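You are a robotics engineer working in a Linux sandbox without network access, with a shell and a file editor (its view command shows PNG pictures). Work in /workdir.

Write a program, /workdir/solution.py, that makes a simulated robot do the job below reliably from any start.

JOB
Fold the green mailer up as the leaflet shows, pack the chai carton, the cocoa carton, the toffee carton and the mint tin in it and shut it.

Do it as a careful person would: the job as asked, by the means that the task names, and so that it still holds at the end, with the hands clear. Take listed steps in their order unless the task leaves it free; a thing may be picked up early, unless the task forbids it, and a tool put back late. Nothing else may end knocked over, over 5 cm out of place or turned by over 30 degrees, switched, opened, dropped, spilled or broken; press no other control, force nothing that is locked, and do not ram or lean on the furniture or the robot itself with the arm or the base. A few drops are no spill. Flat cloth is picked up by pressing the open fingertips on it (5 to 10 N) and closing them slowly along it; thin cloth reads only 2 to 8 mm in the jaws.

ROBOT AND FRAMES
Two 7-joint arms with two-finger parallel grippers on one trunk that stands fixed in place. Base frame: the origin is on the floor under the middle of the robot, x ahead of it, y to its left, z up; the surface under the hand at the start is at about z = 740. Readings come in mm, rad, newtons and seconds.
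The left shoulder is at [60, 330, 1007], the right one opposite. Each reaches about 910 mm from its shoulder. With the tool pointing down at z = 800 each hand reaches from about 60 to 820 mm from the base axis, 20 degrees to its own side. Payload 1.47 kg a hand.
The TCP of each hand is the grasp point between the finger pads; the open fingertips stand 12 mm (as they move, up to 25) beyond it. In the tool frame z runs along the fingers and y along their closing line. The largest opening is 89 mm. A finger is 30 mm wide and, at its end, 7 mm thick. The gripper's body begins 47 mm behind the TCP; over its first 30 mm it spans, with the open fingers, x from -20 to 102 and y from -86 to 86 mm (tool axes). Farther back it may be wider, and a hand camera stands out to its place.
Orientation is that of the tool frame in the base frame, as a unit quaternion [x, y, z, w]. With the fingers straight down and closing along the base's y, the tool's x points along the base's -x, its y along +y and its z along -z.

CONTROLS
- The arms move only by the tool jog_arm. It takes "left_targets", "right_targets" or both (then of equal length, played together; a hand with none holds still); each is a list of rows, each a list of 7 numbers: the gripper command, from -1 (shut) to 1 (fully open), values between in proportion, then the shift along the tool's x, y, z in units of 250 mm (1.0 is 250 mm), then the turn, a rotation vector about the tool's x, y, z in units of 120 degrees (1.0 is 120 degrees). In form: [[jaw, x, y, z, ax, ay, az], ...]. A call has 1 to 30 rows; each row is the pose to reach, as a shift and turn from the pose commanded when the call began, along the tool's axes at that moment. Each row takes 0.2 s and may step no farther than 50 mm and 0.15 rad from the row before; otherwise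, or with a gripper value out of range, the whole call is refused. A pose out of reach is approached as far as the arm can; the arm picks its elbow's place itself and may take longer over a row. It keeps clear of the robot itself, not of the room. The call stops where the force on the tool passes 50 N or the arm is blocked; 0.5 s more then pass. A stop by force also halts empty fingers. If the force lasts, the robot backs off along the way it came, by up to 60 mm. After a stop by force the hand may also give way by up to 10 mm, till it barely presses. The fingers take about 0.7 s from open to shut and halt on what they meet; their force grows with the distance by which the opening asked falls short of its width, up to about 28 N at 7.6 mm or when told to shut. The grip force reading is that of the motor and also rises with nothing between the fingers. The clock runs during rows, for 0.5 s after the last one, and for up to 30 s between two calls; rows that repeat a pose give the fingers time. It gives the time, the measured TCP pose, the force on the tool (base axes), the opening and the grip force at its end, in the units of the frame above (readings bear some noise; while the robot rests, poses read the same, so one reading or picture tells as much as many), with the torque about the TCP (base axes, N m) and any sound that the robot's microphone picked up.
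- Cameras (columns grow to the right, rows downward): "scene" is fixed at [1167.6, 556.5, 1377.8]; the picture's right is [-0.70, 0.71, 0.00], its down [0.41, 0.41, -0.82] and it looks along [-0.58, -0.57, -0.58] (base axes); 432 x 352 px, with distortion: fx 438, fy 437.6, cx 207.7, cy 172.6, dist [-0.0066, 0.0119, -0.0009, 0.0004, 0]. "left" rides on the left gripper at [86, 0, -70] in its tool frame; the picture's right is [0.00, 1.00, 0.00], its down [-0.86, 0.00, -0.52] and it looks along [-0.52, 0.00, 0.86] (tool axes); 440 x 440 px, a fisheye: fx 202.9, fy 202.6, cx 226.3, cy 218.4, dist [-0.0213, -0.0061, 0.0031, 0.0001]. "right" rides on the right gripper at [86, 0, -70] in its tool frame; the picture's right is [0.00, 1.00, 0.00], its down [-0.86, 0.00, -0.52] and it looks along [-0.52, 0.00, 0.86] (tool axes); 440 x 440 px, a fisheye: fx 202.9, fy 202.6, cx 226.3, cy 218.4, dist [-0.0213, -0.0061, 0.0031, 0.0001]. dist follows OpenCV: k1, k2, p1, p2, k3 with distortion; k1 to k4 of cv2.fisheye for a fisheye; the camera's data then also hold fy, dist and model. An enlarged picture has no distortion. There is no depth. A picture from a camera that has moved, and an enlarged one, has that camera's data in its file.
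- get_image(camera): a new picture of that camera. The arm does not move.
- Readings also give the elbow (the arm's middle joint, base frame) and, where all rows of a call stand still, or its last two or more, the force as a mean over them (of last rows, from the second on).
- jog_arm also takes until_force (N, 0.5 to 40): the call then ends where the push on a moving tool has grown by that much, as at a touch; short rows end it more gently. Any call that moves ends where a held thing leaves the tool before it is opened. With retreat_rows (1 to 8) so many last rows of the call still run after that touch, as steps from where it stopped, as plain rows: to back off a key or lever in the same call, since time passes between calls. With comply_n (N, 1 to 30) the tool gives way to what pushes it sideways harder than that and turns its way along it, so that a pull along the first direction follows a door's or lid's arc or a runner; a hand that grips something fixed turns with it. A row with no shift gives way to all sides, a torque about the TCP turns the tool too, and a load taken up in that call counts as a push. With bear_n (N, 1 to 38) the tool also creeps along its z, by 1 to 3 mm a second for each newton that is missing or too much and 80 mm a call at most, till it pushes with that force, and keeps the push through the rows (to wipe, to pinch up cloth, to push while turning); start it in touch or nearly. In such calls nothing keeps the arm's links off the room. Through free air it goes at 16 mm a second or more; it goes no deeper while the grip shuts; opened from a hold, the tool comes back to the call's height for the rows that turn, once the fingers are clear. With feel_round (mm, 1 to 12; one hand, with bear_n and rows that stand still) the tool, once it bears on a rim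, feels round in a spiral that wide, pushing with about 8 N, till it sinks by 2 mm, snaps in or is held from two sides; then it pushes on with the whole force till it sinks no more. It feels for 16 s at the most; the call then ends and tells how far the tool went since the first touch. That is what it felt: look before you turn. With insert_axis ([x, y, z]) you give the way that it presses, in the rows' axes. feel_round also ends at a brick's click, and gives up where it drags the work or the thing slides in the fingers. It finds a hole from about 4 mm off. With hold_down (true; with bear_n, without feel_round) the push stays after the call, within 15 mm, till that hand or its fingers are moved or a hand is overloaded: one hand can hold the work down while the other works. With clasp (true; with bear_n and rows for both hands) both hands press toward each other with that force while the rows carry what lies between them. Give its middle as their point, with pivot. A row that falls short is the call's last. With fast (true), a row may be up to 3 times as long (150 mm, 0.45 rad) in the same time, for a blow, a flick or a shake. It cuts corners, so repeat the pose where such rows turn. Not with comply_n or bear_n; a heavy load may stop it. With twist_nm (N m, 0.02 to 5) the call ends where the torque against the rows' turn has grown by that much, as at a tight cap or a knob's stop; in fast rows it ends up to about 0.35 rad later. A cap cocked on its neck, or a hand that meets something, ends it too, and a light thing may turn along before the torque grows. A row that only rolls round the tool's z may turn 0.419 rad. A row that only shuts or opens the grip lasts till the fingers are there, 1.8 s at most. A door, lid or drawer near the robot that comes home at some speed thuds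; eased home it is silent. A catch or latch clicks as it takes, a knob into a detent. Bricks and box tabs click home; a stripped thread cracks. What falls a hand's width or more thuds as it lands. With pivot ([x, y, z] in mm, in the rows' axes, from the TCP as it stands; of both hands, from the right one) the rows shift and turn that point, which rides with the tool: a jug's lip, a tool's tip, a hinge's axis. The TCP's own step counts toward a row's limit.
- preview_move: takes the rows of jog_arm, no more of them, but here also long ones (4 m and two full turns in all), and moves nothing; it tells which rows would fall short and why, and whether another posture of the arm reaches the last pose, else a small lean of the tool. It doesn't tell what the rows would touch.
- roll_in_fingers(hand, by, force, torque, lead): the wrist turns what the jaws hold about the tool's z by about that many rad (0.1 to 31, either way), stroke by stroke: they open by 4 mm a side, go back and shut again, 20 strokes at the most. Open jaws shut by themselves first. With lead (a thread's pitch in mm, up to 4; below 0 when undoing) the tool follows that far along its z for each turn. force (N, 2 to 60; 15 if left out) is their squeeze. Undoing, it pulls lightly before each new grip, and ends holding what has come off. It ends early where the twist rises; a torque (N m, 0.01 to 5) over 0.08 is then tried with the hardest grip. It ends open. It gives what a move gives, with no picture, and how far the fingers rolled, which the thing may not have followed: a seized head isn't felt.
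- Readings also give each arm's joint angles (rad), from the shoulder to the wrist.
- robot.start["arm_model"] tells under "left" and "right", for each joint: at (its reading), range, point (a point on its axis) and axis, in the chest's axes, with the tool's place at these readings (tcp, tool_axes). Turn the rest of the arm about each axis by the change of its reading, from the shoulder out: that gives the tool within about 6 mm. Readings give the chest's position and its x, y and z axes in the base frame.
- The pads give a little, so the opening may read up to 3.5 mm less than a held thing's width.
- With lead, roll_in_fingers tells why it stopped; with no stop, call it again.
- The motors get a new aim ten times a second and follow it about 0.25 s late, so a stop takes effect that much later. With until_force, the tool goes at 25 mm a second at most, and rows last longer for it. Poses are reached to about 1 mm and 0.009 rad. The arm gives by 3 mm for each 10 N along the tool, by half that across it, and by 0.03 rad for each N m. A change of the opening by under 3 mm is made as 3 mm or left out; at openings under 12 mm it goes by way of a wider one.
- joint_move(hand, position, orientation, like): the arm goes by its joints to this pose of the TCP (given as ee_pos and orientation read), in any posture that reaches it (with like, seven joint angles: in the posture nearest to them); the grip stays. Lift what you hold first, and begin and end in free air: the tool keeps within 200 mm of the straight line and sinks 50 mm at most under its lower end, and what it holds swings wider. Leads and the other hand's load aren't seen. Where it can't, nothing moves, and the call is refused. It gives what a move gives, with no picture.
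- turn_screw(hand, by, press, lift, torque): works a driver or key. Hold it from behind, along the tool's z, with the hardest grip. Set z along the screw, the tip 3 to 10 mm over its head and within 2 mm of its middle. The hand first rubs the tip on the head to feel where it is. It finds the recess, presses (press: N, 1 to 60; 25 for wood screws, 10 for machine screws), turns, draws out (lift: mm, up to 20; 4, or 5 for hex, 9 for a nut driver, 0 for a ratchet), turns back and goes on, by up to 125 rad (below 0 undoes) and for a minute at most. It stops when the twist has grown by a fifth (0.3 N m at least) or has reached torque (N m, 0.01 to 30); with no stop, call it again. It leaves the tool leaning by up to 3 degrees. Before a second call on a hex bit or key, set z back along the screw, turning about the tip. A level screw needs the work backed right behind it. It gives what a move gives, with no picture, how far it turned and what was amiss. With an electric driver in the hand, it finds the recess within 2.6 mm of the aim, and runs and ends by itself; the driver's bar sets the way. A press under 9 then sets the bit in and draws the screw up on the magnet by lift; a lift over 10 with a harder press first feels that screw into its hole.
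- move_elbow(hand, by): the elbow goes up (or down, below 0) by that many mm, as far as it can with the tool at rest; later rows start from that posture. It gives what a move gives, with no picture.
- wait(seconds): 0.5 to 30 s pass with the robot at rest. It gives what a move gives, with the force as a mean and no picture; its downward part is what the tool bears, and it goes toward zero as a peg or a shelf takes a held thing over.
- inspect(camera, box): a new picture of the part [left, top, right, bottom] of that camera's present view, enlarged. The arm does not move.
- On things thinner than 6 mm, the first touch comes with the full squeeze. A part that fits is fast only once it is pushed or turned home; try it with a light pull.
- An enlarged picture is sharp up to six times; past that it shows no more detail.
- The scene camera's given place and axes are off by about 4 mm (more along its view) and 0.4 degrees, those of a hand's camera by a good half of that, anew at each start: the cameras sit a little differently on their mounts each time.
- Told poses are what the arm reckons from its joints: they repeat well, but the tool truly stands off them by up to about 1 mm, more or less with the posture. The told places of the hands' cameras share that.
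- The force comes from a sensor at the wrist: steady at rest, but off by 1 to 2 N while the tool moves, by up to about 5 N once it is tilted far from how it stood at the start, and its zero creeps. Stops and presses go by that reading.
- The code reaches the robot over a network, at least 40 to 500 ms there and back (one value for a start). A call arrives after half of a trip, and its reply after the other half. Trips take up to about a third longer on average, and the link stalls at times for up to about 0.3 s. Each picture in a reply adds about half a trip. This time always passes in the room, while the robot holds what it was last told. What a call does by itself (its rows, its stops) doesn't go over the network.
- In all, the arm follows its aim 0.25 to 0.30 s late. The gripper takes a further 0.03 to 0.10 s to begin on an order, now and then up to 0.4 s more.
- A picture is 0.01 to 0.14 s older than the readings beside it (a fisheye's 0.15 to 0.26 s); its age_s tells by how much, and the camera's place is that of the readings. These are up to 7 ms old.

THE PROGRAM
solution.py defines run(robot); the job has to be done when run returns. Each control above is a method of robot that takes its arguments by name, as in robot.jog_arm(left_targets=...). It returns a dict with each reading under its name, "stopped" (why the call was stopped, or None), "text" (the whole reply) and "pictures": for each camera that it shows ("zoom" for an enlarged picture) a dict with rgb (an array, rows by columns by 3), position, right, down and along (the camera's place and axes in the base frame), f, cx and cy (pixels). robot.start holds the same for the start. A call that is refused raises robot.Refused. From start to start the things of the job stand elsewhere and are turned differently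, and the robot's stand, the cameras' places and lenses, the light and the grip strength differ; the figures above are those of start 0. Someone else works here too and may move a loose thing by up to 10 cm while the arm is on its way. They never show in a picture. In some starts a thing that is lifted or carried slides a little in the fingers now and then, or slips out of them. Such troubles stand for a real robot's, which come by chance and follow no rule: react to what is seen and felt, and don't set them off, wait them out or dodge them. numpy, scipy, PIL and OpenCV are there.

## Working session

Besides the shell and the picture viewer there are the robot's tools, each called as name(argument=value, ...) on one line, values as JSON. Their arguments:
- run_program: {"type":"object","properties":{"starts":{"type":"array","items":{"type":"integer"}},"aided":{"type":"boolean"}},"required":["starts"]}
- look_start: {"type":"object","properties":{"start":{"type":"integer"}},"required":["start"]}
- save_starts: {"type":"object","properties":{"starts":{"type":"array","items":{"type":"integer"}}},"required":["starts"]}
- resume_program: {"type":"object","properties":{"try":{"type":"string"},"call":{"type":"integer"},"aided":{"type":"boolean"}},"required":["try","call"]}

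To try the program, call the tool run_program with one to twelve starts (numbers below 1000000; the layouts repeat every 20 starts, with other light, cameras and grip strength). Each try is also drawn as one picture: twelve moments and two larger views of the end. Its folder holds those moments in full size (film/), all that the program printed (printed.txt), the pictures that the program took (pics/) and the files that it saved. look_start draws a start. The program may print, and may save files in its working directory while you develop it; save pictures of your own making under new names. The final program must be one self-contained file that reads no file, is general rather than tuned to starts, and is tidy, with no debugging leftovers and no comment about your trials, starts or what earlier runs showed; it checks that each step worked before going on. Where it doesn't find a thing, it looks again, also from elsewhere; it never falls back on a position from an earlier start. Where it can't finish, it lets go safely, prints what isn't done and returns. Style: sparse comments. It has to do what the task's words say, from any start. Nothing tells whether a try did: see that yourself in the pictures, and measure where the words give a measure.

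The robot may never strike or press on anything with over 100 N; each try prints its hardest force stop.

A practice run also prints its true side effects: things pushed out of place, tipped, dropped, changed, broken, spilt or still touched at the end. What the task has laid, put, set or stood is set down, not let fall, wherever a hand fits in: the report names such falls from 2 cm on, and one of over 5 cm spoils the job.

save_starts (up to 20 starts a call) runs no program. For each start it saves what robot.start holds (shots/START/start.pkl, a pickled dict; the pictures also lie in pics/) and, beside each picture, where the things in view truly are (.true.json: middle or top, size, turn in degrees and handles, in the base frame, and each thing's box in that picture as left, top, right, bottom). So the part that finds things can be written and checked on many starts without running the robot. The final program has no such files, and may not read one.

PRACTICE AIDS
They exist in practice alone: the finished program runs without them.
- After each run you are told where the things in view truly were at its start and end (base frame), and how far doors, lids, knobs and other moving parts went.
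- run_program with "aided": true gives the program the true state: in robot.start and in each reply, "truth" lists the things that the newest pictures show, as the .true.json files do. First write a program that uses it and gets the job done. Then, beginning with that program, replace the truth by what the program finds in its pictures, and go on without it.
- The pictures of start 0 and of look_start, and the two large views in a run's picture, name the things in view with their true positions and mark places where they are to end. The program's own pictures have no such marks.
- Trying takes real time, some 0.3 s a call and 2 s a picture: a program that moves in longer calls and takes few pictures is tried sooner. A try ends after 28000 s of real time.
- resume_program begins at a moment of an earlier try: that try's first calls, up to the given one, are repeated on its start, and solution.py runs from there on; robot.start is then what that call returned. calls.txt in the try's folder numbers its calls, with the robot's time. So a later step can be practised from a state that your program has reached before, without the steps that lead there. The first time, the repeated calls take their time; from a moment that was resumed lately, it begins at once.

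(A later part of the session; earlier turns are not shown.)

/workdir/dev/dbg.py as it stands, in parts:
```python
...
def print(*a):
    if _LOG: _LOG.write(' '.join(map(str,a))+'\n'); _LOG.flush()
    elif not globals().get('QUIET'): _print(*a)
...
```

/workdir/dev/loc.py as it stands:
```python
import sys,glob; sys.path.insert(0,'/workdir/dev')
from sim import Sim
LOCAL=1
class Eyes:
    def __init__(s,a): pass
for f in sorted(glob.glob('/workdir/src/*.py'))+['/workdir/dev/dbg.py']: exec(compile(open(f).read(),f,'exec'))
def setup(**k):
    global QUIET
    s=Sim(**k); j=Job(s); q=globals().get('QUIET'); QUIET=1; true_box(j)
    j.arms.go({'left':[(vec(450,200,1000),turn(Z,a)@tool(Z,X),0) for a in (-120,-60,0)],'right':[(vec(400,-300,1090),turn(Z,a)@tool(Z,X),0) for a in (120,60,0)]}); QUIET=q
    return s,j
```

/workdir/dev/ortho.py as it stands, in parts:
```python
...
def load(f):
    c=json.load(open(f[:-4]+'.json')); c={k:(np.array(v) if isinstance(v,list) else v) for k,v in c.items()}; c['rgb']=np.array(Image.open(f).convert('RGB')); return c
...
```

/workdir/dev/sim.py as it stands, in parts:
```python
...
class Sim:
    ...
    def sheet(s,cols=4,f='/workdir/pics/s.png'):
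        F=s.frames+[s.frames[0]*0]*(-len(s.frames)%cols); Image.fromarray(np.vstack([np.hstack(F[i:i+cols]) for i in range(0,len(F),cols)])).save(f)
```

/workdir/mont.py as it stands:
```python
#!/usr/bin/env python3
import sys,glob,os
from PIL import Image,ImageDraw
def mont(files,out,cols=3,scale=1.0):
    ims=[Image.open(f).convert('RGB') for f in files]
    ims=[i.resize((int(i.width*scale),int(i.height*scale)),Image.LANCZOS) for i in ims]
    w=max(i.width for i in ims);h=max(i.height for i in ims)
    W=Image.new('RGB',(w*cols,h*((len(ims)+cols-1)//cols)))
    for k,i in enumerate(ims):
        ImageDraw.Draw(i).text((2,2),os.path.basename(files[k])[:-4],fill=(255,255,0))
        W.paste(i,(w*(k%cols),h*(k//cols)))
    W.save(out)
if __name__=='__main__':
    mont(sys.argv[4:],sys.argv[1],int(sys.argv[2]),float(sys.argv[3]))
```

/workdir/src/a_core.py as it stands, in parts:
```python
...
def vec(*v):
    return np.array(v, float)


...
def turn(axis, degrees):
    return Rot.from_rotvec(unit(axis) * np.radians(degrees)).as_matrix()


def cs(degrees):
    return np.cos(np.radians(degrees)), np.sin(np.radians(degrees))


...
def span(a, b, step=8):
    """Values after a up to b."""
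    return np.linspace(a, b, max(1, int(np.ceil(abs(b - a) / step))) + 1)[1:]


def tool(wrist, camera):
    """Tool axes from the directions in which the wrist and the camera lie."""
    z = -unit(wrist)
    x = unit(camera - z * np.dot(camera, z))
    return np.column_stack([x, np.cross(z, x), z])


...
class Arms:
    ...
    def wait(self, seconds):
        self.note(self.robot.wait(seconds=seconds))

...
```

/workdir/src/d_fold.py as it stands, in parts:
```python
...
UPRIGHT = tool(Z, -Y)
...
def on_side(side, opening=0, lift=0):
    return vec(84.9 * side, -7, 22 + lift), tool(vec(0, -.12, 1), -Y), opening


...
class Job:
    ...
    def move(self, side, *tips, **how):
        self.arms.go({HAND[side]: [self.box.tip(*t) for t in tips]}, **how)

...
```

```bash
cd /workdir && cat src/d_fold.py && cat dev/e8.py && cat dev/dbg.py && cat mk.sh lg.sh
```

```text
# The mailer is worked with its lid toward the robot: side +1 (its +x) is the left hand's.
HAND = {1: 'left', -1: 'right'}
UPRIGHT = tool(Z, -Y)
FRONT, BACK = -1, 1
BALANCE = vec(0, 48, 0)
# Ways of the shut fingertips, in and out: x, y, height, and the hand's outward and backward slope.
EAR_SWEEPS = {
    BACK: ([(205, 66, 70, 1.5, -.3), (126, 82, 17, 1.5, -.3), (127, 62, 17, 1.4, -.6), (126, 44, 17, 1.2, -.75),
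            (116, 26, 17, 1, -.55), (100, 14, 17, .8, -.35), (85, 6, 17, .5, -.25), (70, 8, 17, .3, -.25),
            (60, 16, 17, .2, -.3), (53, 24, 17, .1, -.35)],
           [(60, 16, 17, .2, -.3), (70, 8, 17, .3, -.25), (85, 6, 17, .5, -.25), (104, 8, 24, .8, -.35), (175, -10, 80, 1, -.2)]),
    FRONT: ([(190, -85, 80, 1, 0), (120, -90, 7, 1, 0), (125, -62, 7, 1, 0), (122, -45, 7, 1, 0), (112, -29, 6, 1, -.1),
             (95, -19, 6, .8, -.15), (80, -19, 6, .5, -.15), (66, -19, 6, .3, -.12), (54, -22.5, 6, .2, -.1)],
            [(66, -19, 6, .2, -.12), (80, -19, 6, .5, -.15), (98, -19, 8, .8, -.15), (175, -25, 80, 1, 0)])}


def on_wall(end, angle, opening=0, back=0, outward=0, lift=0, roll=0):
    """A pinch on the front wall from its free edge, or on the back wall from between ear and wing."""
    wall = turn(X, end * angle)
    x, along, camera = (73, turn(Z, 33) @ X, -Y) if end == BACK else (32, turn(Z, 20) @ -Y, -X)
    point = vec(0, 51.6 * end, 1.5 + lift) + wall @ (vec(x, (31 + outward) * end, 0) + back * along)
    return point, wall @ turn(along, roll) @ tool(along, camera), opening


def on_side(side, opening=0, lift=0):
    return vec(84.9 * side, -7, 22 + lift), tool(vec(0, -.12, 1), -Y), opening


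def astride(side, x, z, lean, opening=55, pad=1):
    """Open fingers across a side flap, by the place of the inner (1) or outer (-1) pad's tip."""
    c, s = cs(lean)
    half = pad * opening / 2
    return vec(side * (x + half * c), -7, z - half * s), tool(vec(side * s, -.12 * min(1, 2 * c), c), -Y), opening


class Job:
    def __init__(self, robot):
        self.arms = Arms(robot)
        self.eyes = Eyes(self.arms)
        self.box = None

    def move(self, side, *tips, **how):
        self.arms.go({HAND[side]: [self.box.tip(*t) for t in tips]}, **how)

    def rise(self, side, by=90):
        self.arms.go({HAND[side]: [self.arms.shifted(HAND[side], by * Z)]})

    def slide(self, shift):
        """Drag the flat blank under the fingertips; it follows them about half of the way."""
        shift = shift * min(1, 110 / np.linalg.norm(shift))
        start = Frame(*(self.box.origin - shift / 2)[:2], 90)
        self.arms.go({'left': [start.tip(h * Z, UPRIGHT, 89) for h in (60, 4)]})
        self.arms.press('left', 8)
        self.arms.go({'left': [self.arms.shifted('left', 2 * shift)]}, step=20)
        self.rise(1, 60)

    def spin(self, degrees):
        """Turn the flat blank by pushing on the edge of whichever of its ends has most table around it."""
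        def way(x, y, heading):
            toward = turn(Z, heading)
            spot = toward @ vec(x, -np.sign(degrees) * y, 0)
            pivot = BALANCE - (spot - BALANCE) * 130 ** 2 / np.sum((spot - BALANCE) ** 2)
            return self.box.world([pivot + turn(Z, a) @ (spot - pivot) for a in (0, *span(0, degrees))])

        def room(spots):
            return min((spots[:, :2] - [330, self.edge - 380]).min(), ([660, self.edge] - spots[:, :2]).min())

        spots = max((way(*end) for end in ((188, 70, 0), (228, 98, 90), (188, 70, 180), (80, 156, 270))), key=room)
        path = [Frame(*spot[:2], 90) for spot in spots]
        self.arms.go({'left': [path[0].tip(h * Z, UPRIGHT) for h in (60, 2)]})
        self.arms.press('left', 2)
        height = self.arms.pose('left')[0][2] - finger_length(0) - TABLE
        self.arms.go({'left': [f.tip(height * Z, UPRIGHT) for f in path]}, step=15)
        self.rise(1, 60)

    def raise_wall(self, end, middle):
        """Pinch a wall where it overhangs the table and overfold it; it is then held upright with the blank at middle."""
        start = self.box
        roll, outward = (-12, -8) if end == BACK else (0, 0)
        self.move(1, on_wall(end, 0, 24, 66, outward, 60, roll), on_wall(end, 0, 24, 66, outward, 0, roll),
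                  on_wall(end, 0, 24, 10, roll=roll))
        self.move(1, on_wall(end, 0, 24, roll=roll), on_wall(end, 0, 10, roll=roll), on_wall(end, 0), step=10, settle=3)
        self.arms.go({'left': [start.toward(middle, (a - 50) / 70).tip(*on_wall(end, a, lift=2 * cs(1.4 * a)[1]))
                               for a in span(0, 128, 6)]})
        self.box = middle
        zero = self.moment(end)
        for angle in span(131, 137 if end == BACK else 149, 3):
            self.move(1, on_wall(end, angle, lift=(130 - angle) / 4))
            print('moment', self.moment(end) - zero)
            if abs(self.moment(end) - zero) > (.55 if end == BACK else .9):
                break
        self.arms.wait(8)
        self.move(1, *[on_wall(end, a, lift=.5) for a in span(angle, 90)])

    def moment(self, end):
        """The left hand's torque about a wall's crease."""
        arm = (self.arms.pose('left')[0] - self.box.world([0, 51.6 * end, 1.5])) / 1000
        return (self.arms.torque('left') + np.cross(arm, self.arms.force('left'))) @ self.box.axes[:, 0]

    def carry(self, side, grip, goal):
        point, axes, opening = grip
        path = [self.box.toward(goal, u).tip(point + Z, axes, opening) for u in span(0, 1, .1)]
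        self.arms.go({HAND[side]: [*path, goal.tip(*grip)]})
        self.box = goal

    def fold_ear(self, side, end):
        """Sweep an ear round by its foot, far enough for it to spring back to square."""
        def at(x, y, z, outward, backward):
            axes = tool(vec(side * outward, backward, 1), vec(side * backward, -1, -backward))
            return vec(side * x, y, z + np.abs(axes[2, :2]) @ [15, 6.8]), axes

        there, away = EAR_SWEEPS[end]
        self.move(side, *[at(*key) for key in there[:2]])
        self.move(side, *[at(*key) for key in there[2:]], step=10)
        self.arms.wait(3)
        self.move(side, *[at(*key) for key in away], step=25)

    def roll_side(self, side, grip, tipping):
        """Raise a side flap from below and roll it over the ears.

        Where the table is under the flap, the other hand first tips the box by some degrees."""
        def tipped(by, point, axes, opening):
            edge, tilt = vec(-89 * side, 0, 0), turn(Y, -side * by)
            return self.box.tip(edge + tilt @ (point - edge), tilt @ axes, opening)

        worker, holder = HAND[side], HAND[-side]
        self.move(side, astride(side, 250, 210, 50))
        self.arms.go({holder: [tipped(by, *grip) for by in span(0, tipping)]}, swing=.1)
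        self.arms.go({worker: [tipped(tipping, *astride(side, x, z, 90)) for x, z in ((250, 30), (240, -50), (172, -50))]})
        paths = {worker: [], holder: []}
        for angle in span(-27, 108, 6):
            c, s = cs(angle)
            lean = np.clip(115 - angle, 50, 90)
            by = max(0, tipping + lean - 90)
            paths[worker].append(tipped(by, *astride(side, 88.2 + 87 * c, 1.5 + 87 * s, lean)))
            paths[holder].append(tipped(by, *grip))
        self.arms.go(paths, step=15)
        over = [(42, 50, 55), (42, 30, 55), (40, 15, 50), (32, 5, 44), (22, 0, 37)]
        self.move(side, *[astride(side, 90.5, *key, -1) for key in over], step=5, swing=.1)
        self.move(side, *[astride(side, 90.5, z, 0, opening, -1) for z, opening in ((21, 30), (23, 14))], step=2)
        self.move(side, on_side(side, 7, 1), step=2, settle=2)
        for lift in (-3, -6, -9):
            self.move(side, on_side(side, 7, lift), step=2)
def fold(j,E):
    j.raise_wall(FRONT,j.box); j.carry(1,on_wall(FRONT,90),Frame(490,E-82,60))
    j.move(1,on_wall(FRONT,90,30),on_wall(FRONT,90,30),on_wall(FRONT,90,30,120))
    true_box(j); zoom(j)
    j.move(1,(vec(165,110,150),tool(vec(1,.2,.8),vec(0,-1,0)),24))
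    j.raise_wall(BACK,Frame(480,E-75,90)); zoom(j)
    for end in (BACK,FRONT): j.fold_ear(-1,end)
    zoom(j)
    j.roll_side(-1,on_wall(BACK,90,lift=.5),40); zoom(j)
    j.move(-1,on_side(-1,0,-2))
    j.move(1,on_wall(BACK,88,24),on_wall(BACK,88,24),on_wall(BACK,88,24,100),on_wall(BACK,88,24,130,lift=20))
    zoom(j)
    for end in (BACK,FRONT): j.fold_ear(1,end)
    j.roll_side(1,on_side(-1,0,-2),0); zoom(j)
    for s in (1,-1): j.move(s,on_side(s,36),on_side(s,36),on_side(s,36,150))
def run(robot):
    j=Job(robot); T=true_box(j); E=EDGES[int(T['green mailer']['centre'][0])]
    try:
        j.arms.go({'left':[(vec(450,200,1000),turn(Z,a)@tool(Z,X),40) for a in (-120,-60,0)],'right':[(vec(330,-400,1130),turn(Z,a)@tool(Z,X),0) for a in (120,60,0)]})
        j.edge=E; y0=j.box.yaw
        for i in range(10):
            true_box(j); spin=wrap(163-j.box.yaw)
            if abs(spin)>30:
                shift=vec(490,E-140,TABLE)-j.box.world(BALANCE)
                if np.linalg.norm(shift)>55: j.slide(shift)
                else: j.spin(np.clip(spin,-65,65))
            else:
                reach=min(j.box.world([(18,-88,0),(46,-77,0)])[:,1])
                shift=vec(np.clip(j.box.origin[0],490,530)-j.box.origin[0],E+12-reach,0)
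                if abs(shift[0])>25 or abs(shift[1])>7: j.slide(shift)
                else: break
        if abs(y0)<100: return
        fold(j,E)
    except Failed as e: print('FAILED',e)
    true_box(j); zoom(j)


_LOG=open('log.txt','w') if not globals().get('LOCAL') else None
_print=print
def print(*a):
    if _LOG: _LOG.write(' '.join(map(str,a))+'\n'); _LOG.flush()
    elif not globals().get('QUIET'): _print(*a)
def _truth(L): return {t['name'].replace('green mailer ',''):t for t in L.get('truth',[])}
_OLD={}
def _state(T,B=None,delta=False):
    if delta:
        val=lambda t:vec(t['now']) if 'now' in t else vec(*t.get('centre',[0])[:2],t.get('yaw',0),t.get('tilt',0))*2
        T={n:t for n,t in T.items() if np.abs(val(t)-_OLD.get(n,0)).max()>1.9}; _OLD.update({n:val(t) for n,t in T.items()})
    m=T.get('green mailer'); o=''
    if m: o+='M %s %.0f t%.0f '%(','.join('%.0f'%v for v in (B.local(m['centre']) if B else m['centre'])),m['yaw'],m['tilt'])
    return o+' '.join('%s=%.0f'%(''.join(w[0] for w in n.split()) if ' ' in n else n,t['now']) for n,t in sorted(T.items()) if 'now' in t and (delta or abs(t['now'])>1.5))
def _note(s,reply):
    prev=s.last; s.last=L=reply; s.heard+=reply['text']; B=JOB.box or Frame(0,0,0); o='t%.0f'%L['time']
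    for h in HANDS:
        p,R=s.pose(h); f=lambda v:','.join('%.0f'%x for x in v); moved=np.linalg.norm(p-prev[h+'_ee_pos'])>.6 or abs(prev[h+'_opening']-s.opening(h))>1
        F=s.force(h)@B.axes
        if moved or np.abs(s.force(h)-prev[h+'_ft_force']).max()>2: o+=' |%s'%h[0].upper()+(' %s o%.0f'%(f(B.local(p+R[:,2]*finger_length(s.opening(h)))),s.opening(h)) if moved else '')+(' F'+f(F) if np.abs(F).max()>.5 else '')+(' T'+f(100*s.torque(h)@B.axes) if np.abs(s.torque(h)).max()>.15 else '')
    if globals().get('JOINTS'): o+=' q'+' '.join(','.join('%.1f'%v for v in L[h+'_joint angles']) for h in HANDS if np.linalg.norm(s.pose(h)[0]-prev[h+'_ee_pos'])>20)
    ex=[l for l in L['text'].split('\n') if l and not l.startswith(('left_','right_','time','chest','stopped')) and 'joints allow' not in l and 'so far' not in l]
    print(o,'|',_state(_truth(L),B,1),L['stopped'] or '',ex or '',s.robot.report(globals().get('ALLCON')) if not _LOG else '')
Arms.note=_note
_ji=Job.__init__
def _init(s,robot):
    global JOB; JOB=s; s.box=None; _ji(s,robot)
Job.__init__=_init
def true_box(j,cam='scene'):
    T=_truth(j.arms.robot.get_image(camera=cam)); m=T['green mailer']; print('  TRUE',_state(T,j.box)); j.box=Frame(*m['centre'][:2],m['yaw']); return T
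def zoom(j,P=(0,0,50),size=330):
    r=j.arms.robot
    if not hasattr(j,'_sc'): j._sc=r.start['pictures'].get('scene') or r.get_image(camera='scene')['pictures']['scene']
    c=j._sc; d=j.box.world(P)-c['position']; z=d@c['along']; u,v=c['cx']+c['f']*(d@c['right'])/z,c['cy']+c['f']*(d@c['down'])/z; w=c['f']*size/2/z
    u=np.clip(u,w,432-w);v=np.clip(v,w,352-w); r=r.inspect(camera='scene',box=[int(u-w),int(v-w),int(u+w),int(v+w)]); print('  ZOOM',_state(_truth(r),j.box)); return _truth(r)
EDGES=dict(zip([598,497,559,502,506,476,487,521,488,508,629,519,610,500,535,565,623,447,543,504],[228,230,125,228,220,230,235,122,127,132,232,125,225,230,226,135,282,272,220,240]))
if 'Eyes' not in globals():
    class Eyes:
        def __init__(s,a): pass
if not hasattr(Job,'look'): Job.look=true_box
#!/bin/bash
# mk.sh experiment.py : sources + debug hooks + experiment -> solution.py
cd /workdir; cat src/*.py dev/dbg.py $1 > solution.py; python3 -m py_compile solution.py
#!/bin/bash
# last run: log + montage of its zooms
cd /workdir; d=$(ls -d runs/* | tail -1); echo $d; cat $d/log.txt; python3 mont.py pics/m.png ${1:-4} ${2:-1} $d/pics/*zoom.png
```

View /workdir/pics/scenes0.png

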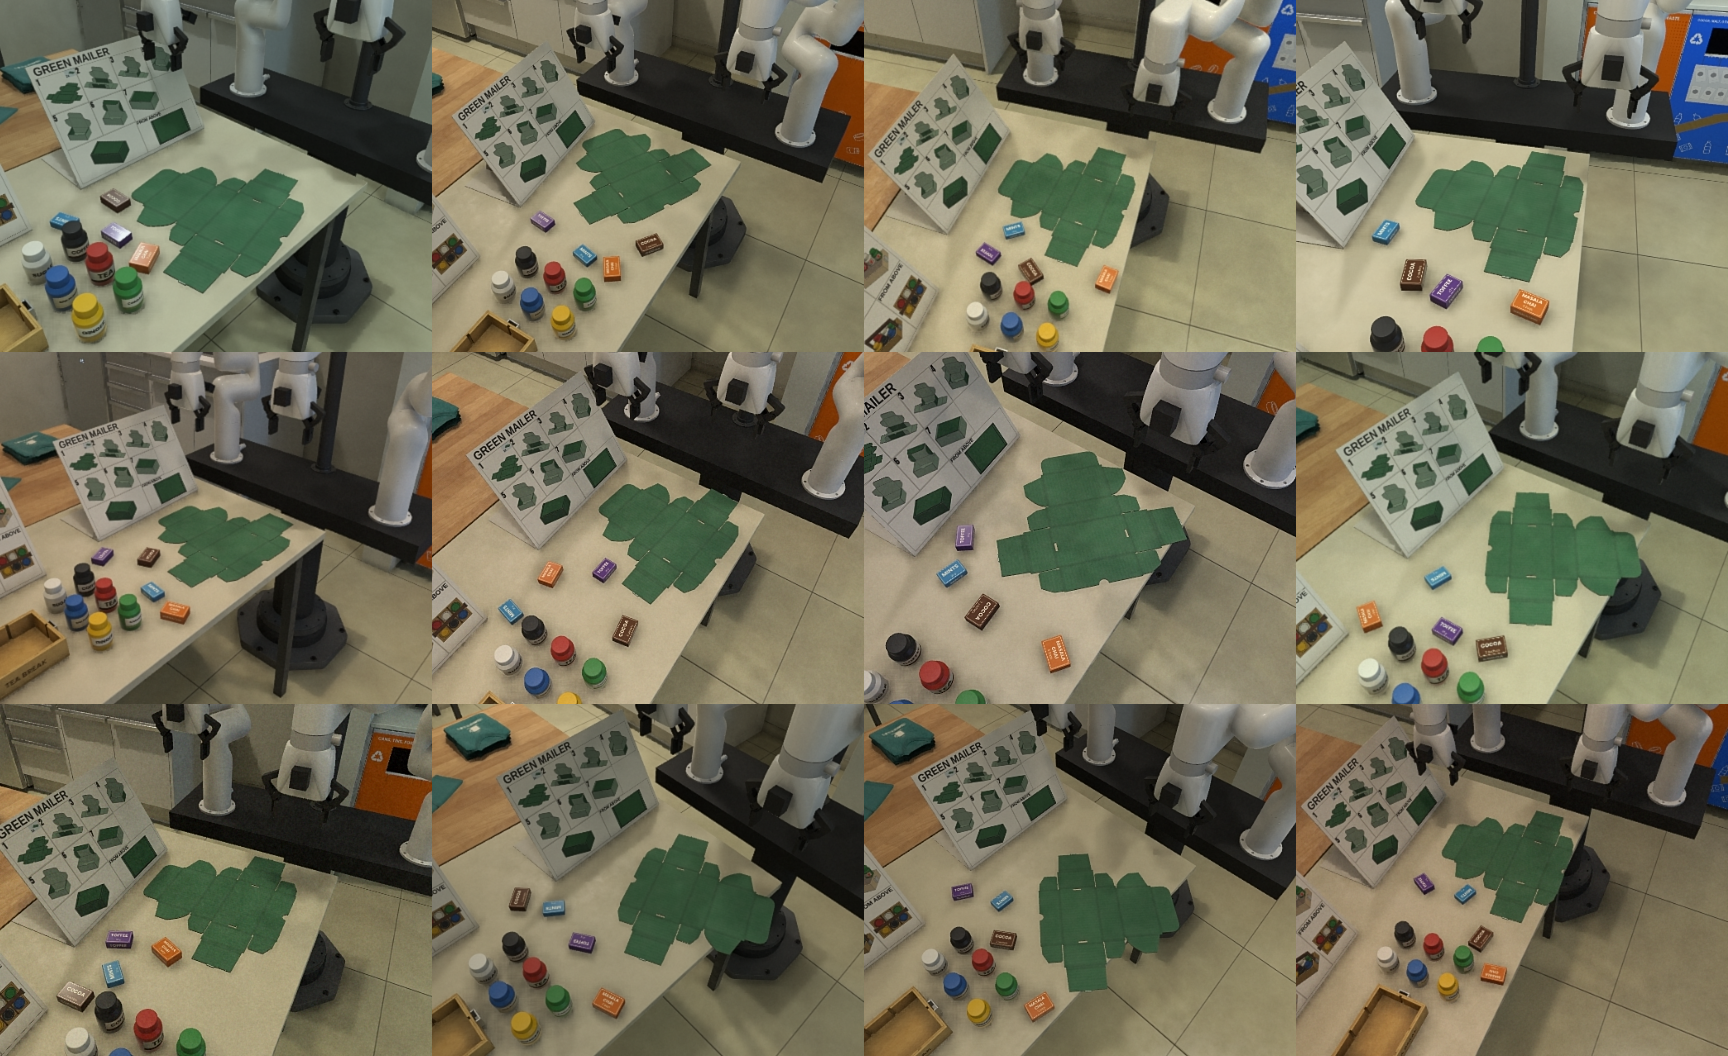

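```bash
cd /workdir && cat runs/020_start6/log.txt | cut -c1-200; ls runs/020_start6 runs/020_start6/pics; cat runs/020_start10/log.txt | cut -c1-160 | head -70
```

```text
  TRUE M 487,80,741 138 t0 
t6 |L 108,-65,236 o40 |R -205,462,366 o0 | M 0,0,1 138 t0    
  TRUE M 0,0,1 138 t0 
t9 |L -29,34,4 o89 |    
t10 |L -29,34,3 o89 F1,0,3 |    
t12 |L F2,0,6 |    
t13 |L F2,1,8 |    
t16 |L 85,-102,3 o90 F-2,2,6 T15,15,1 | M 64,-85,2 141 t0    
t17 |L 87,-103,59 o89 | M 65,-86,2 141 t0    
  TRUE M 65,-86,2 141 t0 
t19 |L 6,-8,4 o89 |    
t21 |L 6,-8,3 o89 F1,0,3 |    
t22 |L F2,1,6 |    
t23 |L -19,22,3 o89 F2,-1,6 T-16,-14,3 | M -16,18,1 141 t0    
t25 |L -18,24,60 o89 | M -15,19,1 141 t0    
  TRUE M -15,19,1 141 t0 
t29 |L 36,-92,1 o24 F-1,0,-0 |    
t32 |L 32,-82,1 o3 F-1,0,-0 | M -1,1,2 141 t0    
t38 |L 32,-32,27 o3 F-1,0,2 | M -2,-0,2 141 t0 fw=127   
t39 |L 32,-30,25 o3 F-0,0,5 T-10,15,5 | M -2,-1,1 141 t0 fw=134   
moment -0.01711889101920626
t40 |L 32,-29,24 o3 F0,1,5 | fw=136   
moment 0.07763902218307552
t41 |L 32,-28,22 o3 F0,1,10 | fw=139 lfe=-5 rfe=-5   
moment 0.22974557800518758
t42 |L 32,-27,21 o3 F-1,1,10 T6,-14,22 | fw=142 lfe=-10 rfe=-10   
moment 0.39011219987447654
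t44 |L 32,-27,20 o3 F-0,1,12 T12,-18,25 | fw=145 lfe=-16 rfe=-16   
moment 0.5507474223151816
t45 |L 32,-26,19 o3 F0,1,14 | fw=147 lfe=-22 rfe=-22   
moment 0.6678452672466415
t54 |L 32,-25,18 o3 F-0,0,12 T23,-2,-7 | lfe=-28 rfe=-28   
t57 |L 32,-52,35 o3 F-0,0,3 | M -0,-1,2 141 t0 fw=91 lfe=-13 rfe=-13   
t62 |L -47,-29,35 o3 F2,-1,7 T35,-2,2 | M -2,12,1 60 t0    
t65 |L 73,-51,145 o30 F0,0,-1 | fw=88   
  TRUE M 0,0,2 60 t0 fw=88 lfe=-13 rfe=-13
  ZOOM M 0,0,2 60 t0 fw=88 lfe=-13 rfe=-13
t70 |L 165,110,150 o24 |    
t72 |L 80,88,1 o24 F-0,-1,-0 |    
t76 |L 73,83,2 o3 F-0,-1,-0 |    
t81 |L 48,77,26 o3 F0,-0,3 | M 1,13,2 90 t0 bw=128 row=-4   
t82 |L 73,30,24 o3 F0,0,7 | bw=134   
moment -0.030059999999999948
t84 |L 73,30,23 o3 F1,2,9 T-22,16,-8 | bw=136   
moment -0.5021500000000001
t92 | M -0,1,2 90 t1    
t96 |L 73,51,33 o3 | M 0,-1,2 90 t0 bw=90   
  ZOOM M 0,-1,2 90 t0 bw=90 fw=88 rfe=-13 row=-2
t100 |R -126,82,26 o0 |    
t105 |R -53,23,23 o0 F-1,-1,0 | M -1,-0,2 90 t0 lbe=159   
t109 |    
t112 |R -175,-10,86 o0 |    
t114 |R -120,-91,12 o0 | M 0,0,2 90 t0    
t118 |R -53,-22,9 o0 | M 0,-2,2 91 t0 fw=86 lbe=92 lfe=156 row=-2   
t122 |    
t126 |R -175,-25,85 o0 | M 0,-1,2 90 t0    
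  ZOOM M 0,-1,2 90 t0 bw=90 rfe=-13 row=-2
t128 |R -268,-7,189 o55 |    
t131 |L 98,52,35 o3 F-1,-1,-1 | M 18,0,54 90 t41 bw=83   
t134 |R -161,-7,108 o55 F-0,-1,0 |    
t140 |L 74,51,33 o3 F2,0,-1 |R -80,-9,64 o56 F-3,-1,2 | M 2,-3,2 91 t0 lfe=91 liw=12 low=90 lwt=32   
t144 |L 72,51,33 o3 F-1,-1,-1 |R -71,-7,23 o37 F1,0,2 | M 0,-2,2 91 t0 liw=48 lwt=95   
t147 |R -83,-6,23 o16 F2,1,-0 | M -1,-2,2 90 t0 lbe=89 liw=96 lwt=75   
t149 |L 73,50,34 o3 F-0,-1,0 |R -85,-7,23 o10 F-0,1,0 | M 0,-2,2 90 t0 liw=110 lwt=70   
t151 |R F-2,2,5 |    
t152 |R -84,-8,21 o10 F-3,3,9 | M 1,-2,2 91 t0 liw=102 lwt=79   
t154 |R -84,-9,19 o10 F-3,3,10 |   ['heard: click'] 
  ZOOM M 1,-2,2 91 t0 lbe=90 lfe=90 liw=100 low=90 lwt=80 row=-2
t155 |R -85,-7,19 o10 F-1,-0,1 | M 0,-1,2 90 t0    
t158 |L 182,55,123 o24 F-1,-0,-1 | bw=90 fw=88   
  ZOOM M 0,-1,2 90 t0 bw=90 fw=88 lbe=90 lfe=90 liw=100 low=90 lwt=80
t163 |L 125,82,26 o0 F-0,-1,-0 |    
t168 |L 53,24,22 o0 F0,-1,-0 |R -85,-7,20 o10 F0,1,0 | rbe=161   
t172 |    
t176 |L 175,-9,86 o0 |    
t178 |L 121,-90,12 o0 F-0,-0,-1 | M 0,-2,2 90 t0    
t182 |L 54,-22,8 o0 F0,1,-0 | rbe=94 rfe=158   
t186 |    
t189 |L 175,-25,85 o0 F-0,-0,-1 |    
t191 |L 267,-6,189 o55 F-0,-0,-1 | rfe=91   
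t192 |    
t196 |L 172,-7,-78 o55 F-0,-0,-1 |    
t201 |L 81,-7,64 o56 F2,-0,1 |R -87,-8,18 o9 F-3,0,0 | M -2,-2,2 90 t0 riw=12 row=90 rwt=30   
t205 |L 72,-7,22 o37 F-1,0,2 |R -85,-7,19 o10 F1,-0,0 | M 1,-1,2 90 t0 riw=44 rwt=99   
t208 |L 84,-7,23 o17 F-2,0,0 T3,30,-6 |R -84,-7,19 o9 F3,-1,0 | M 2,-2,3 90 t0 rbe=89 riw=92 rwt=78   
t210 |L 86,-7,23 o9 F-1,-0,0 |R -85,-7,19 o10 F1,0,0 | M 0,-1,2 90 t0 riw=110 rwt=70   
t211 |L F0,2,6 | M 0,-2,2 90 t0    
t212 |L 85,-7,21 o10 F-0,4,12 | riw=105 rwt=76   
t214 |L 85,-8,20 o10 F1,4,15 | M 0,-2,2 90 t1 riw=100 rwt=80  ['heard: click'] 
  ZOOM M 0,-2,2 90 t1 lbe=90 lfe=90 liw=100 low=90 lwt=80 rbe=90 rfe=90 riw=100 row=90 rwt=80
t218 |L 85,-8,172 o36 | M 0,-2,2 90 t0    
t220 |R -85,-7,172 o36 | liw=99   
  TRUE M 0,-2,1 90 t0 liw=99 low=90 lwt=80 riw=99 row=90 rwt=80
  ZOOM M 0,0,1 90 t0 liw=99 low=90 lwt=80 riw=99 row=90 rwt=80
runs/020_start6:
calls.txt
film
film.png
log.txt
pics
printed.txt
solution.py

runs/020_start6/pics:
000_left.json
000_left.png
000_right.json
000_right.png
000_scene.json
000_scene.png
001_scene.json
001_scene.png
004_scene.json
004_scene.png
013_scene.json
013_scene.png
020_scene.json
020_scene.png
039_scene.json
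039_scene.png
040_zoom.json
040_zoom.png
052_zoom.json
052_zoom.png
065_zoom.json
065_zoom.png
079_zoom.json
079_zoom.png
082_zoom.json
082_zoom.png
106_zoom.json
106_zoom.png
110_scene.json
110_scene.png
111_zoom.json
111_zoom.png
  TRUE M 629,88,741 48 t0 
t6 |L -37,208,236 o40 F0,-0,-1 |R -563,-104,366 o0 | M 0,0,1 48 t0    
  TRUE M 0,0,1 48 t0 
t8 |L 45,-30,4 o89 |    
t9 |L 45,-29,3 o89 F-0,-0,2 |    
t10 |L F-1,1,4 |    
t11 |    
t12 | M -1,-1,1 48 t0    
t15 |L -134,85,3 o89 F2,-2,6 | M -114,73,1 46 t0    
t16 |L -135,87,58 o89 | M -115,74,2 46 t0    
  TRUE M -115,74,2 46 t0 
t19 |L -188,70,3 o0 |    
t20 |L -188,71,1 o0 |    
t20 |L -188,70,0 o0 F-0,-0,-1 |    
t21 |    
t22 |    
t29 |L -58,-199,2 o0 F-2,1,6 | M 65,-86,2 76 t0    
t30 |L -58,-199,60 o0 |    
  TRUE M 65,-86,2 76 t0 
t32 |L -12,-37,4 o88 |    
t33 |L -12,-38,2 o89 F0,1,1 |    
t34 |    
t35 |    
t36 |    
t38 |L 34,110,3 o89 F-1,-2,6 | M 22,97,1 75 t0    
t40 |L 36,113,58 o88 | M 23,99,2 75 t0    
  TRUE M 23,99,2 75 t0 
t42 |L -188,70,2 o0 F-1,-0,-0 |    
t43 |L -188,71,1 o0 |    
t44 |L -188,71,0 o0 F-1,-0,-0 |    
t45 |    
t46 |    
t52 |L -58,-199,2 o0 F-2,1,5 | M 57,-78,2 102 t0    
t53 |L -58,-199,60 o0 | M 58,-78,2 102 t0    
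  TRUE M 58,-78,2 102 t0 
t56 |L 2,-34,4 o89 |    
t57 |L 2,-34,3 o89 F0,1,1 |    
t58 |L F1,2,4 |    
t58 | M -1,-1,1 102 t0    
t59 |    
t62 |L -8,100,2 o89 F-0,-2,6 | M -6,88,1 104 t0    
t63 |L -7,103,56 o89 F-0,0,-1 | M -6,89,1 105 t0    
  TRUE M -6,89,1 105 t0 
t65 |L -156,-79,2 o0 |    
t66 |L -156,-79,1 o0 |    
t67 |L -156,-79,-0 o0 |    
t68 |    
t69 |    
t74 |L 101,-181,-0 o0 F-1,0,-0 | M 14,-1,2 109 t0    
t76 |L 101,-181,59 o0 |    
  TRUE M 14,-1,2 109 t0 
t78 |L -156,-80,3 o0 |    
t79 |L -156,-80,2 o0 |    
t80 |L -156,-80,1 o0 |    
t81 |L -156,-79,-0 o0 F0,0,-1 |    
t82 |    
t83 |L F1,2,4 |    
t88 |L 81,-183,0 o0 | M 15,-1,2 113 t0    
t89 |L 81,-184,60 o0 |    
  TRUE M 15,-1,2 113 t0 
t92 |L -156,-79,2 o0 |    
t93 |L -156,-79,1 o0 |    
t94 |L -156,-79,0 o0 |    
t95 |    
t96 |    
t101 |L 62,-184,-0 o0 F-0,1,0 | M 15,-1,2 118 t0    
t102 |L 62,-184,59 o0 |    
  TRUE M 15,-1,2 118 t0 
t105 |L -188,71,2 o0 |    
t106 |L -188,71,1 o0 F-1,0,-0 |    
```

```bash
cd /workdir
cat > src/f_lid.py <<'E'

    def fold_tuck(self):
        """Pinch the upright lid's tuck flap at its end and crease it."""
        def at(angle, opening=0, back=0):
            flap, along = turn(X, angle), turn(Y, -22) @ X
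            return vec(0, 51.6, 159.1) + flap @ (vec(56, 0, 29) + back * along), flap @ tool(along, -Z), opening

        self.move(1, at(0, 30, 75), at(0, 30, 10))
        self.move(1, at(0, 30), at(0, 10), at(0), step=10, settle=3)
        self.move(1, *[at(a) for a in span(0, 120)])
        self.arms.wait(4)
        self.move(1, *[at(a) for a in span(120, 70)], at(70, 24), at(70, 24), at(70, 24, 100))

    def fold_wing(self, side):
        """Push a wing round with one open finger, then squeeze it against the lid so that it springs back to square."""
        def at(angle, radius, opening, swing):
            axes = tool(vec(side * cs(swing)[0], cs(swing)[1], .7), Z * -1)
            across = axes[:, 1] * np.sign(axes[1, 1])
            corner = vec(side * (77 + radius * cs(angle)[0]), 51.6 - radius * cs(angle)[1], 112)
            return corner + across * opening / 2 + 15 * axes[:, 0], axes, opening

        self.move(side, at(-15, 120, 50, 25), at(-30, 42, 50, 35))
        self.move(side, *[at(a, 36, 50, np.interp(a, [0, 100], [35, 0])) for a in span(-30, 115)], step=10)
        self.move(side, *[at(a, 36, 36 * cs(a)[1] + np.interp(a, [115, 135], [12, 1.5]), 0) for a in span(115, 154)], step=5)
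        self.arms.wait(3)
        self.move(side, at(120, 45, 50, 0), at(90, 60, 70, 0), at(35, 120, 70, 0), step=20)

    def shut_lid(self, side):
        """One finger leads the lid down while the other bends the tuck flap in behind the front wall."""
        def at(angle, along, flap_y, lean=0):
            pusher = vec(0, 51.6, 59.5) + turn(X, angle) @ vec(0, 1.5, along)
            opening = min(89, (pusher[1] - flap_y) / cs(lean)[0])
            axes = turn(X, lean) @ UPRIGHT
            return pusher - turn(X, lean) @ Y * opening / 2, axes, opening

        p, r, o = at(-8, 85, -80, -25)
        self.move(side, (p + 80 * Z, r, o), (p, r, o))
        for key in ((0, 82, -80, -25), (15, 75, -80, -20), (30, 65, -60, -10), (42, 55, -40, 0), (52, 45, -35, 0), (62, 38, -37, 0),
                    (69, 30, -41, 0), (72, 35, -65, 0), (76, 75, -90, 0), (84, 85, -90, 0), (88, 85, -90, 0), (90, 85, -90, 0)):
            self.move(side, at(*key), step=8)
E
cat > /tmp/t.py <<'E'
exec(open('/workdir/dev/loc.py').read())
E=int(sys.argv[1]); JOINTS=1
TRAY={'front wall':(89,88),'back wall':(90,84),'ear':90,'outer wall':90,'wall top':90,'inner wall':90}
items={n:((480+dx,E-115+dy),90,(58,40,20)) for n,dx,dy in (('a',-22,-33),('b',-22,33),('c',22,-33),('d',22,33))}
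s,j=setup(c=(480,E-115),yaw=90,edge=E,angles=TRAY,items=items); s.watch=['wing','lid','flap','table','leaflet','L','R']
s.view=[(-30,25,420,(0,0,100))]; s.every=9
def on_front(side,opening=0,lift=0): return vec(45*side,-52.5,36+lift),tool(vec(.35*side,0,1),side*X),opening
try:
    j.move(-1,on_side(-1,30,150),on_side(-1,30,10),on_side(-1,0,10),settle=3)
    j.move(1,(vec(200,60,200),tool(vec(1,0,.8),-Y),30))
    j.fold_tuck(); j.fold_wing(1)
except Failed as e: print(e)
s.sheet(6)
E
python3 /tmp/t.py 230; python3 -c "
import pickle;s=pickle.load(open('/workdir/shots/0/start.pkl','rb'));print(s['arm_model']['left']['range'])"
```

```text
[[-3.05433, 3.05433], [-2.02458, 2.05949], [-3.05433, 3.05433], [-0.05236, 3.15905], [-3.05433, 3.05433], [-1.65806, 3.10669], [-3.05433, 3.05433]]Traceback (most recent call last):
  File "/tmp/t.py", line 1, in <module>
    exec(open('/workdir/dev/loc.py').read())
    ~~~~^^^^^^^^^^^^^^^^^^^^^^^^^^^^^^^^^^^^
  File "<string>", line 6, in <module>
  File "/workdir/src/f_lid.py", line 2
    def fold_tuck(self):
IndentationError: unexpected indent
```

View /workdir/pics/s.png

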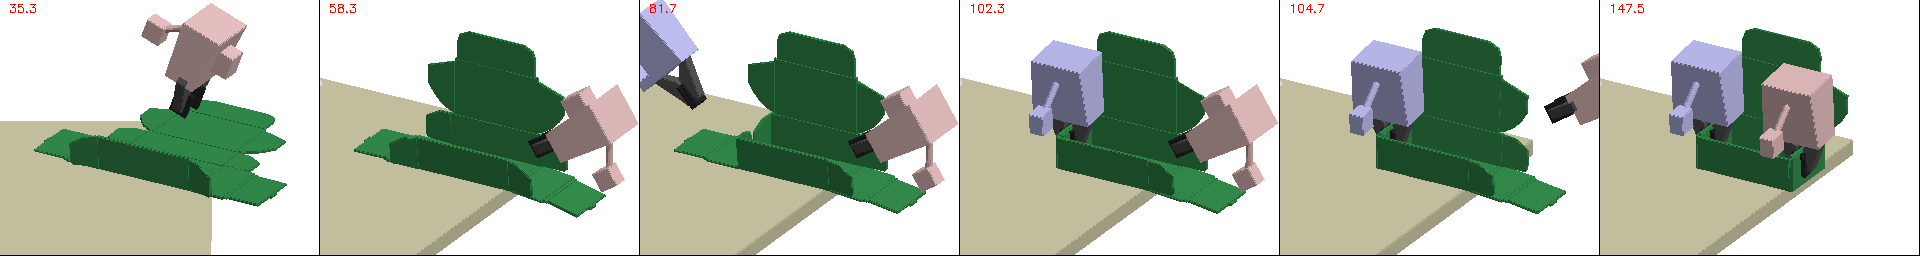

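```bash
cd /workdir && python3 - <<'E'
s=open('dev/loc.py').read()
s=s.replace("for f in sorted(glob.glob('/workdir/src/*.py'))+['/workdir/dev/dbg.py']: exec(compile(open(f).read(),f,'exec'))","open('/tmp/all.py','w').write(''.join(open(f).read() for f in sorted(glob.glob('/workdir/src/*.py'))+['/workdir/dev/dbg.py'])); exec(compile(open('/tmp/all.py').read(),'/tmp/all.py','exec'))")
open('dev/loc.py','w').write(s)
s=open('src/f_lid.py').read()
s=s.replace("flap @ tool(along, -Z)","flap @ tool(along, Z)").replace("Z * -1)","Z)").replace("+ 15 * axes[:, 0]","- 15 * axes[:, 0]")
open('src/f_lid.py','w').write(s)
E
python3 /tmp/t.py 230
```

```text
t10 |R -85,-7,31 o9 F-1,2,-0 T14,5,47 q0.2,0.7,0.5,1.7,-0.3,0.9,0.9 | lid=-2   Rpadn|liw:37 Rpadp|low:35
t11 |L 200,60,200 o30 |R F-0,-3,-1 T-6,2,-45 q0.6,-0.2,-1.1,2.3,0.7,1.4,-0.7 |    
t14 |L 65,52,192 o30 q1.0,-0.0,-1.2,2.5,1.1,1.4,-2.5 | M 0,-1,3 90 t1     Ltipp~tf=0
t16 |L 59,52,190 o0 F9,0,7 |R -87,-7,31 o9 F-11,-0,-3 T-8,-7,76 q | M -1,-0,4 91 t2 lid=2   Lribp|tf:11 Lribp~tf=-0
t20 |L 56,26,145 o0 |R -85,-7,31 o9 F-1,3,-1 T11,4,46 q0.3,0.9,-0.6,1.8,1.4,2.3,-0.8 | M 0,-2,3 90 t1 lid=-1 tf=13   Lribp|tf:10 Ltipp|tf:1 Lribp~tf=-0 Ltipp~lid=13
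t24 q |    
t27 |L 149,-11,182 o24 q0.1,0.8,-0.6,1.6,1.1,2.2,-1.4 | M 0,-4,5 90 t4    
t29 |L 106,98,100 o50 |R F-0,0,2 q0.5,-0.5,-0.6,3.0,1.6,0.6,-2.5 | M 0,-6,6 90 t5 tf=11    Ltipn~rlw=1
t34 |L 71,44,100 o50 F1,1,-1 |R F-1,-2,-0 T4,-7,-54 q0.4,0.1,-0.5,2.5,1.2,1.2,-2.5 | M -0,-7,7 90 t6 rlw=108 tf=8   Lpadp|lid:2 Ltipn|rlw:3 Rconn|tf:1 Ltipn~rlw=-0 Lpadp~lid=-0
t35 |L 54,44,100 o18 F4,0,1 |R F-4,-1,-3 T-10,19,2 q | M -0,-9,7 90 t5 lid=9 rlw=153   Ltipn|rlw:5 Ltipn~rlw=-0 Lpadp~lid=-0
t38 |L F-1,1,-2 |R F0,-2,1 T4,-6,-58 q |    Lpadn|rlw:1 Ltipn|rlw:3
t40 |L 184,18,100 o70 |R F-1,2,-1 T8,8,45 q0.1,0.3,-0.5,2.2,1.0,1.4,-2.6 | lid=2 rlw=83   Ltipn|rlw:2 Lpadn~rlw=-0 Lpadp~lid=-0
```

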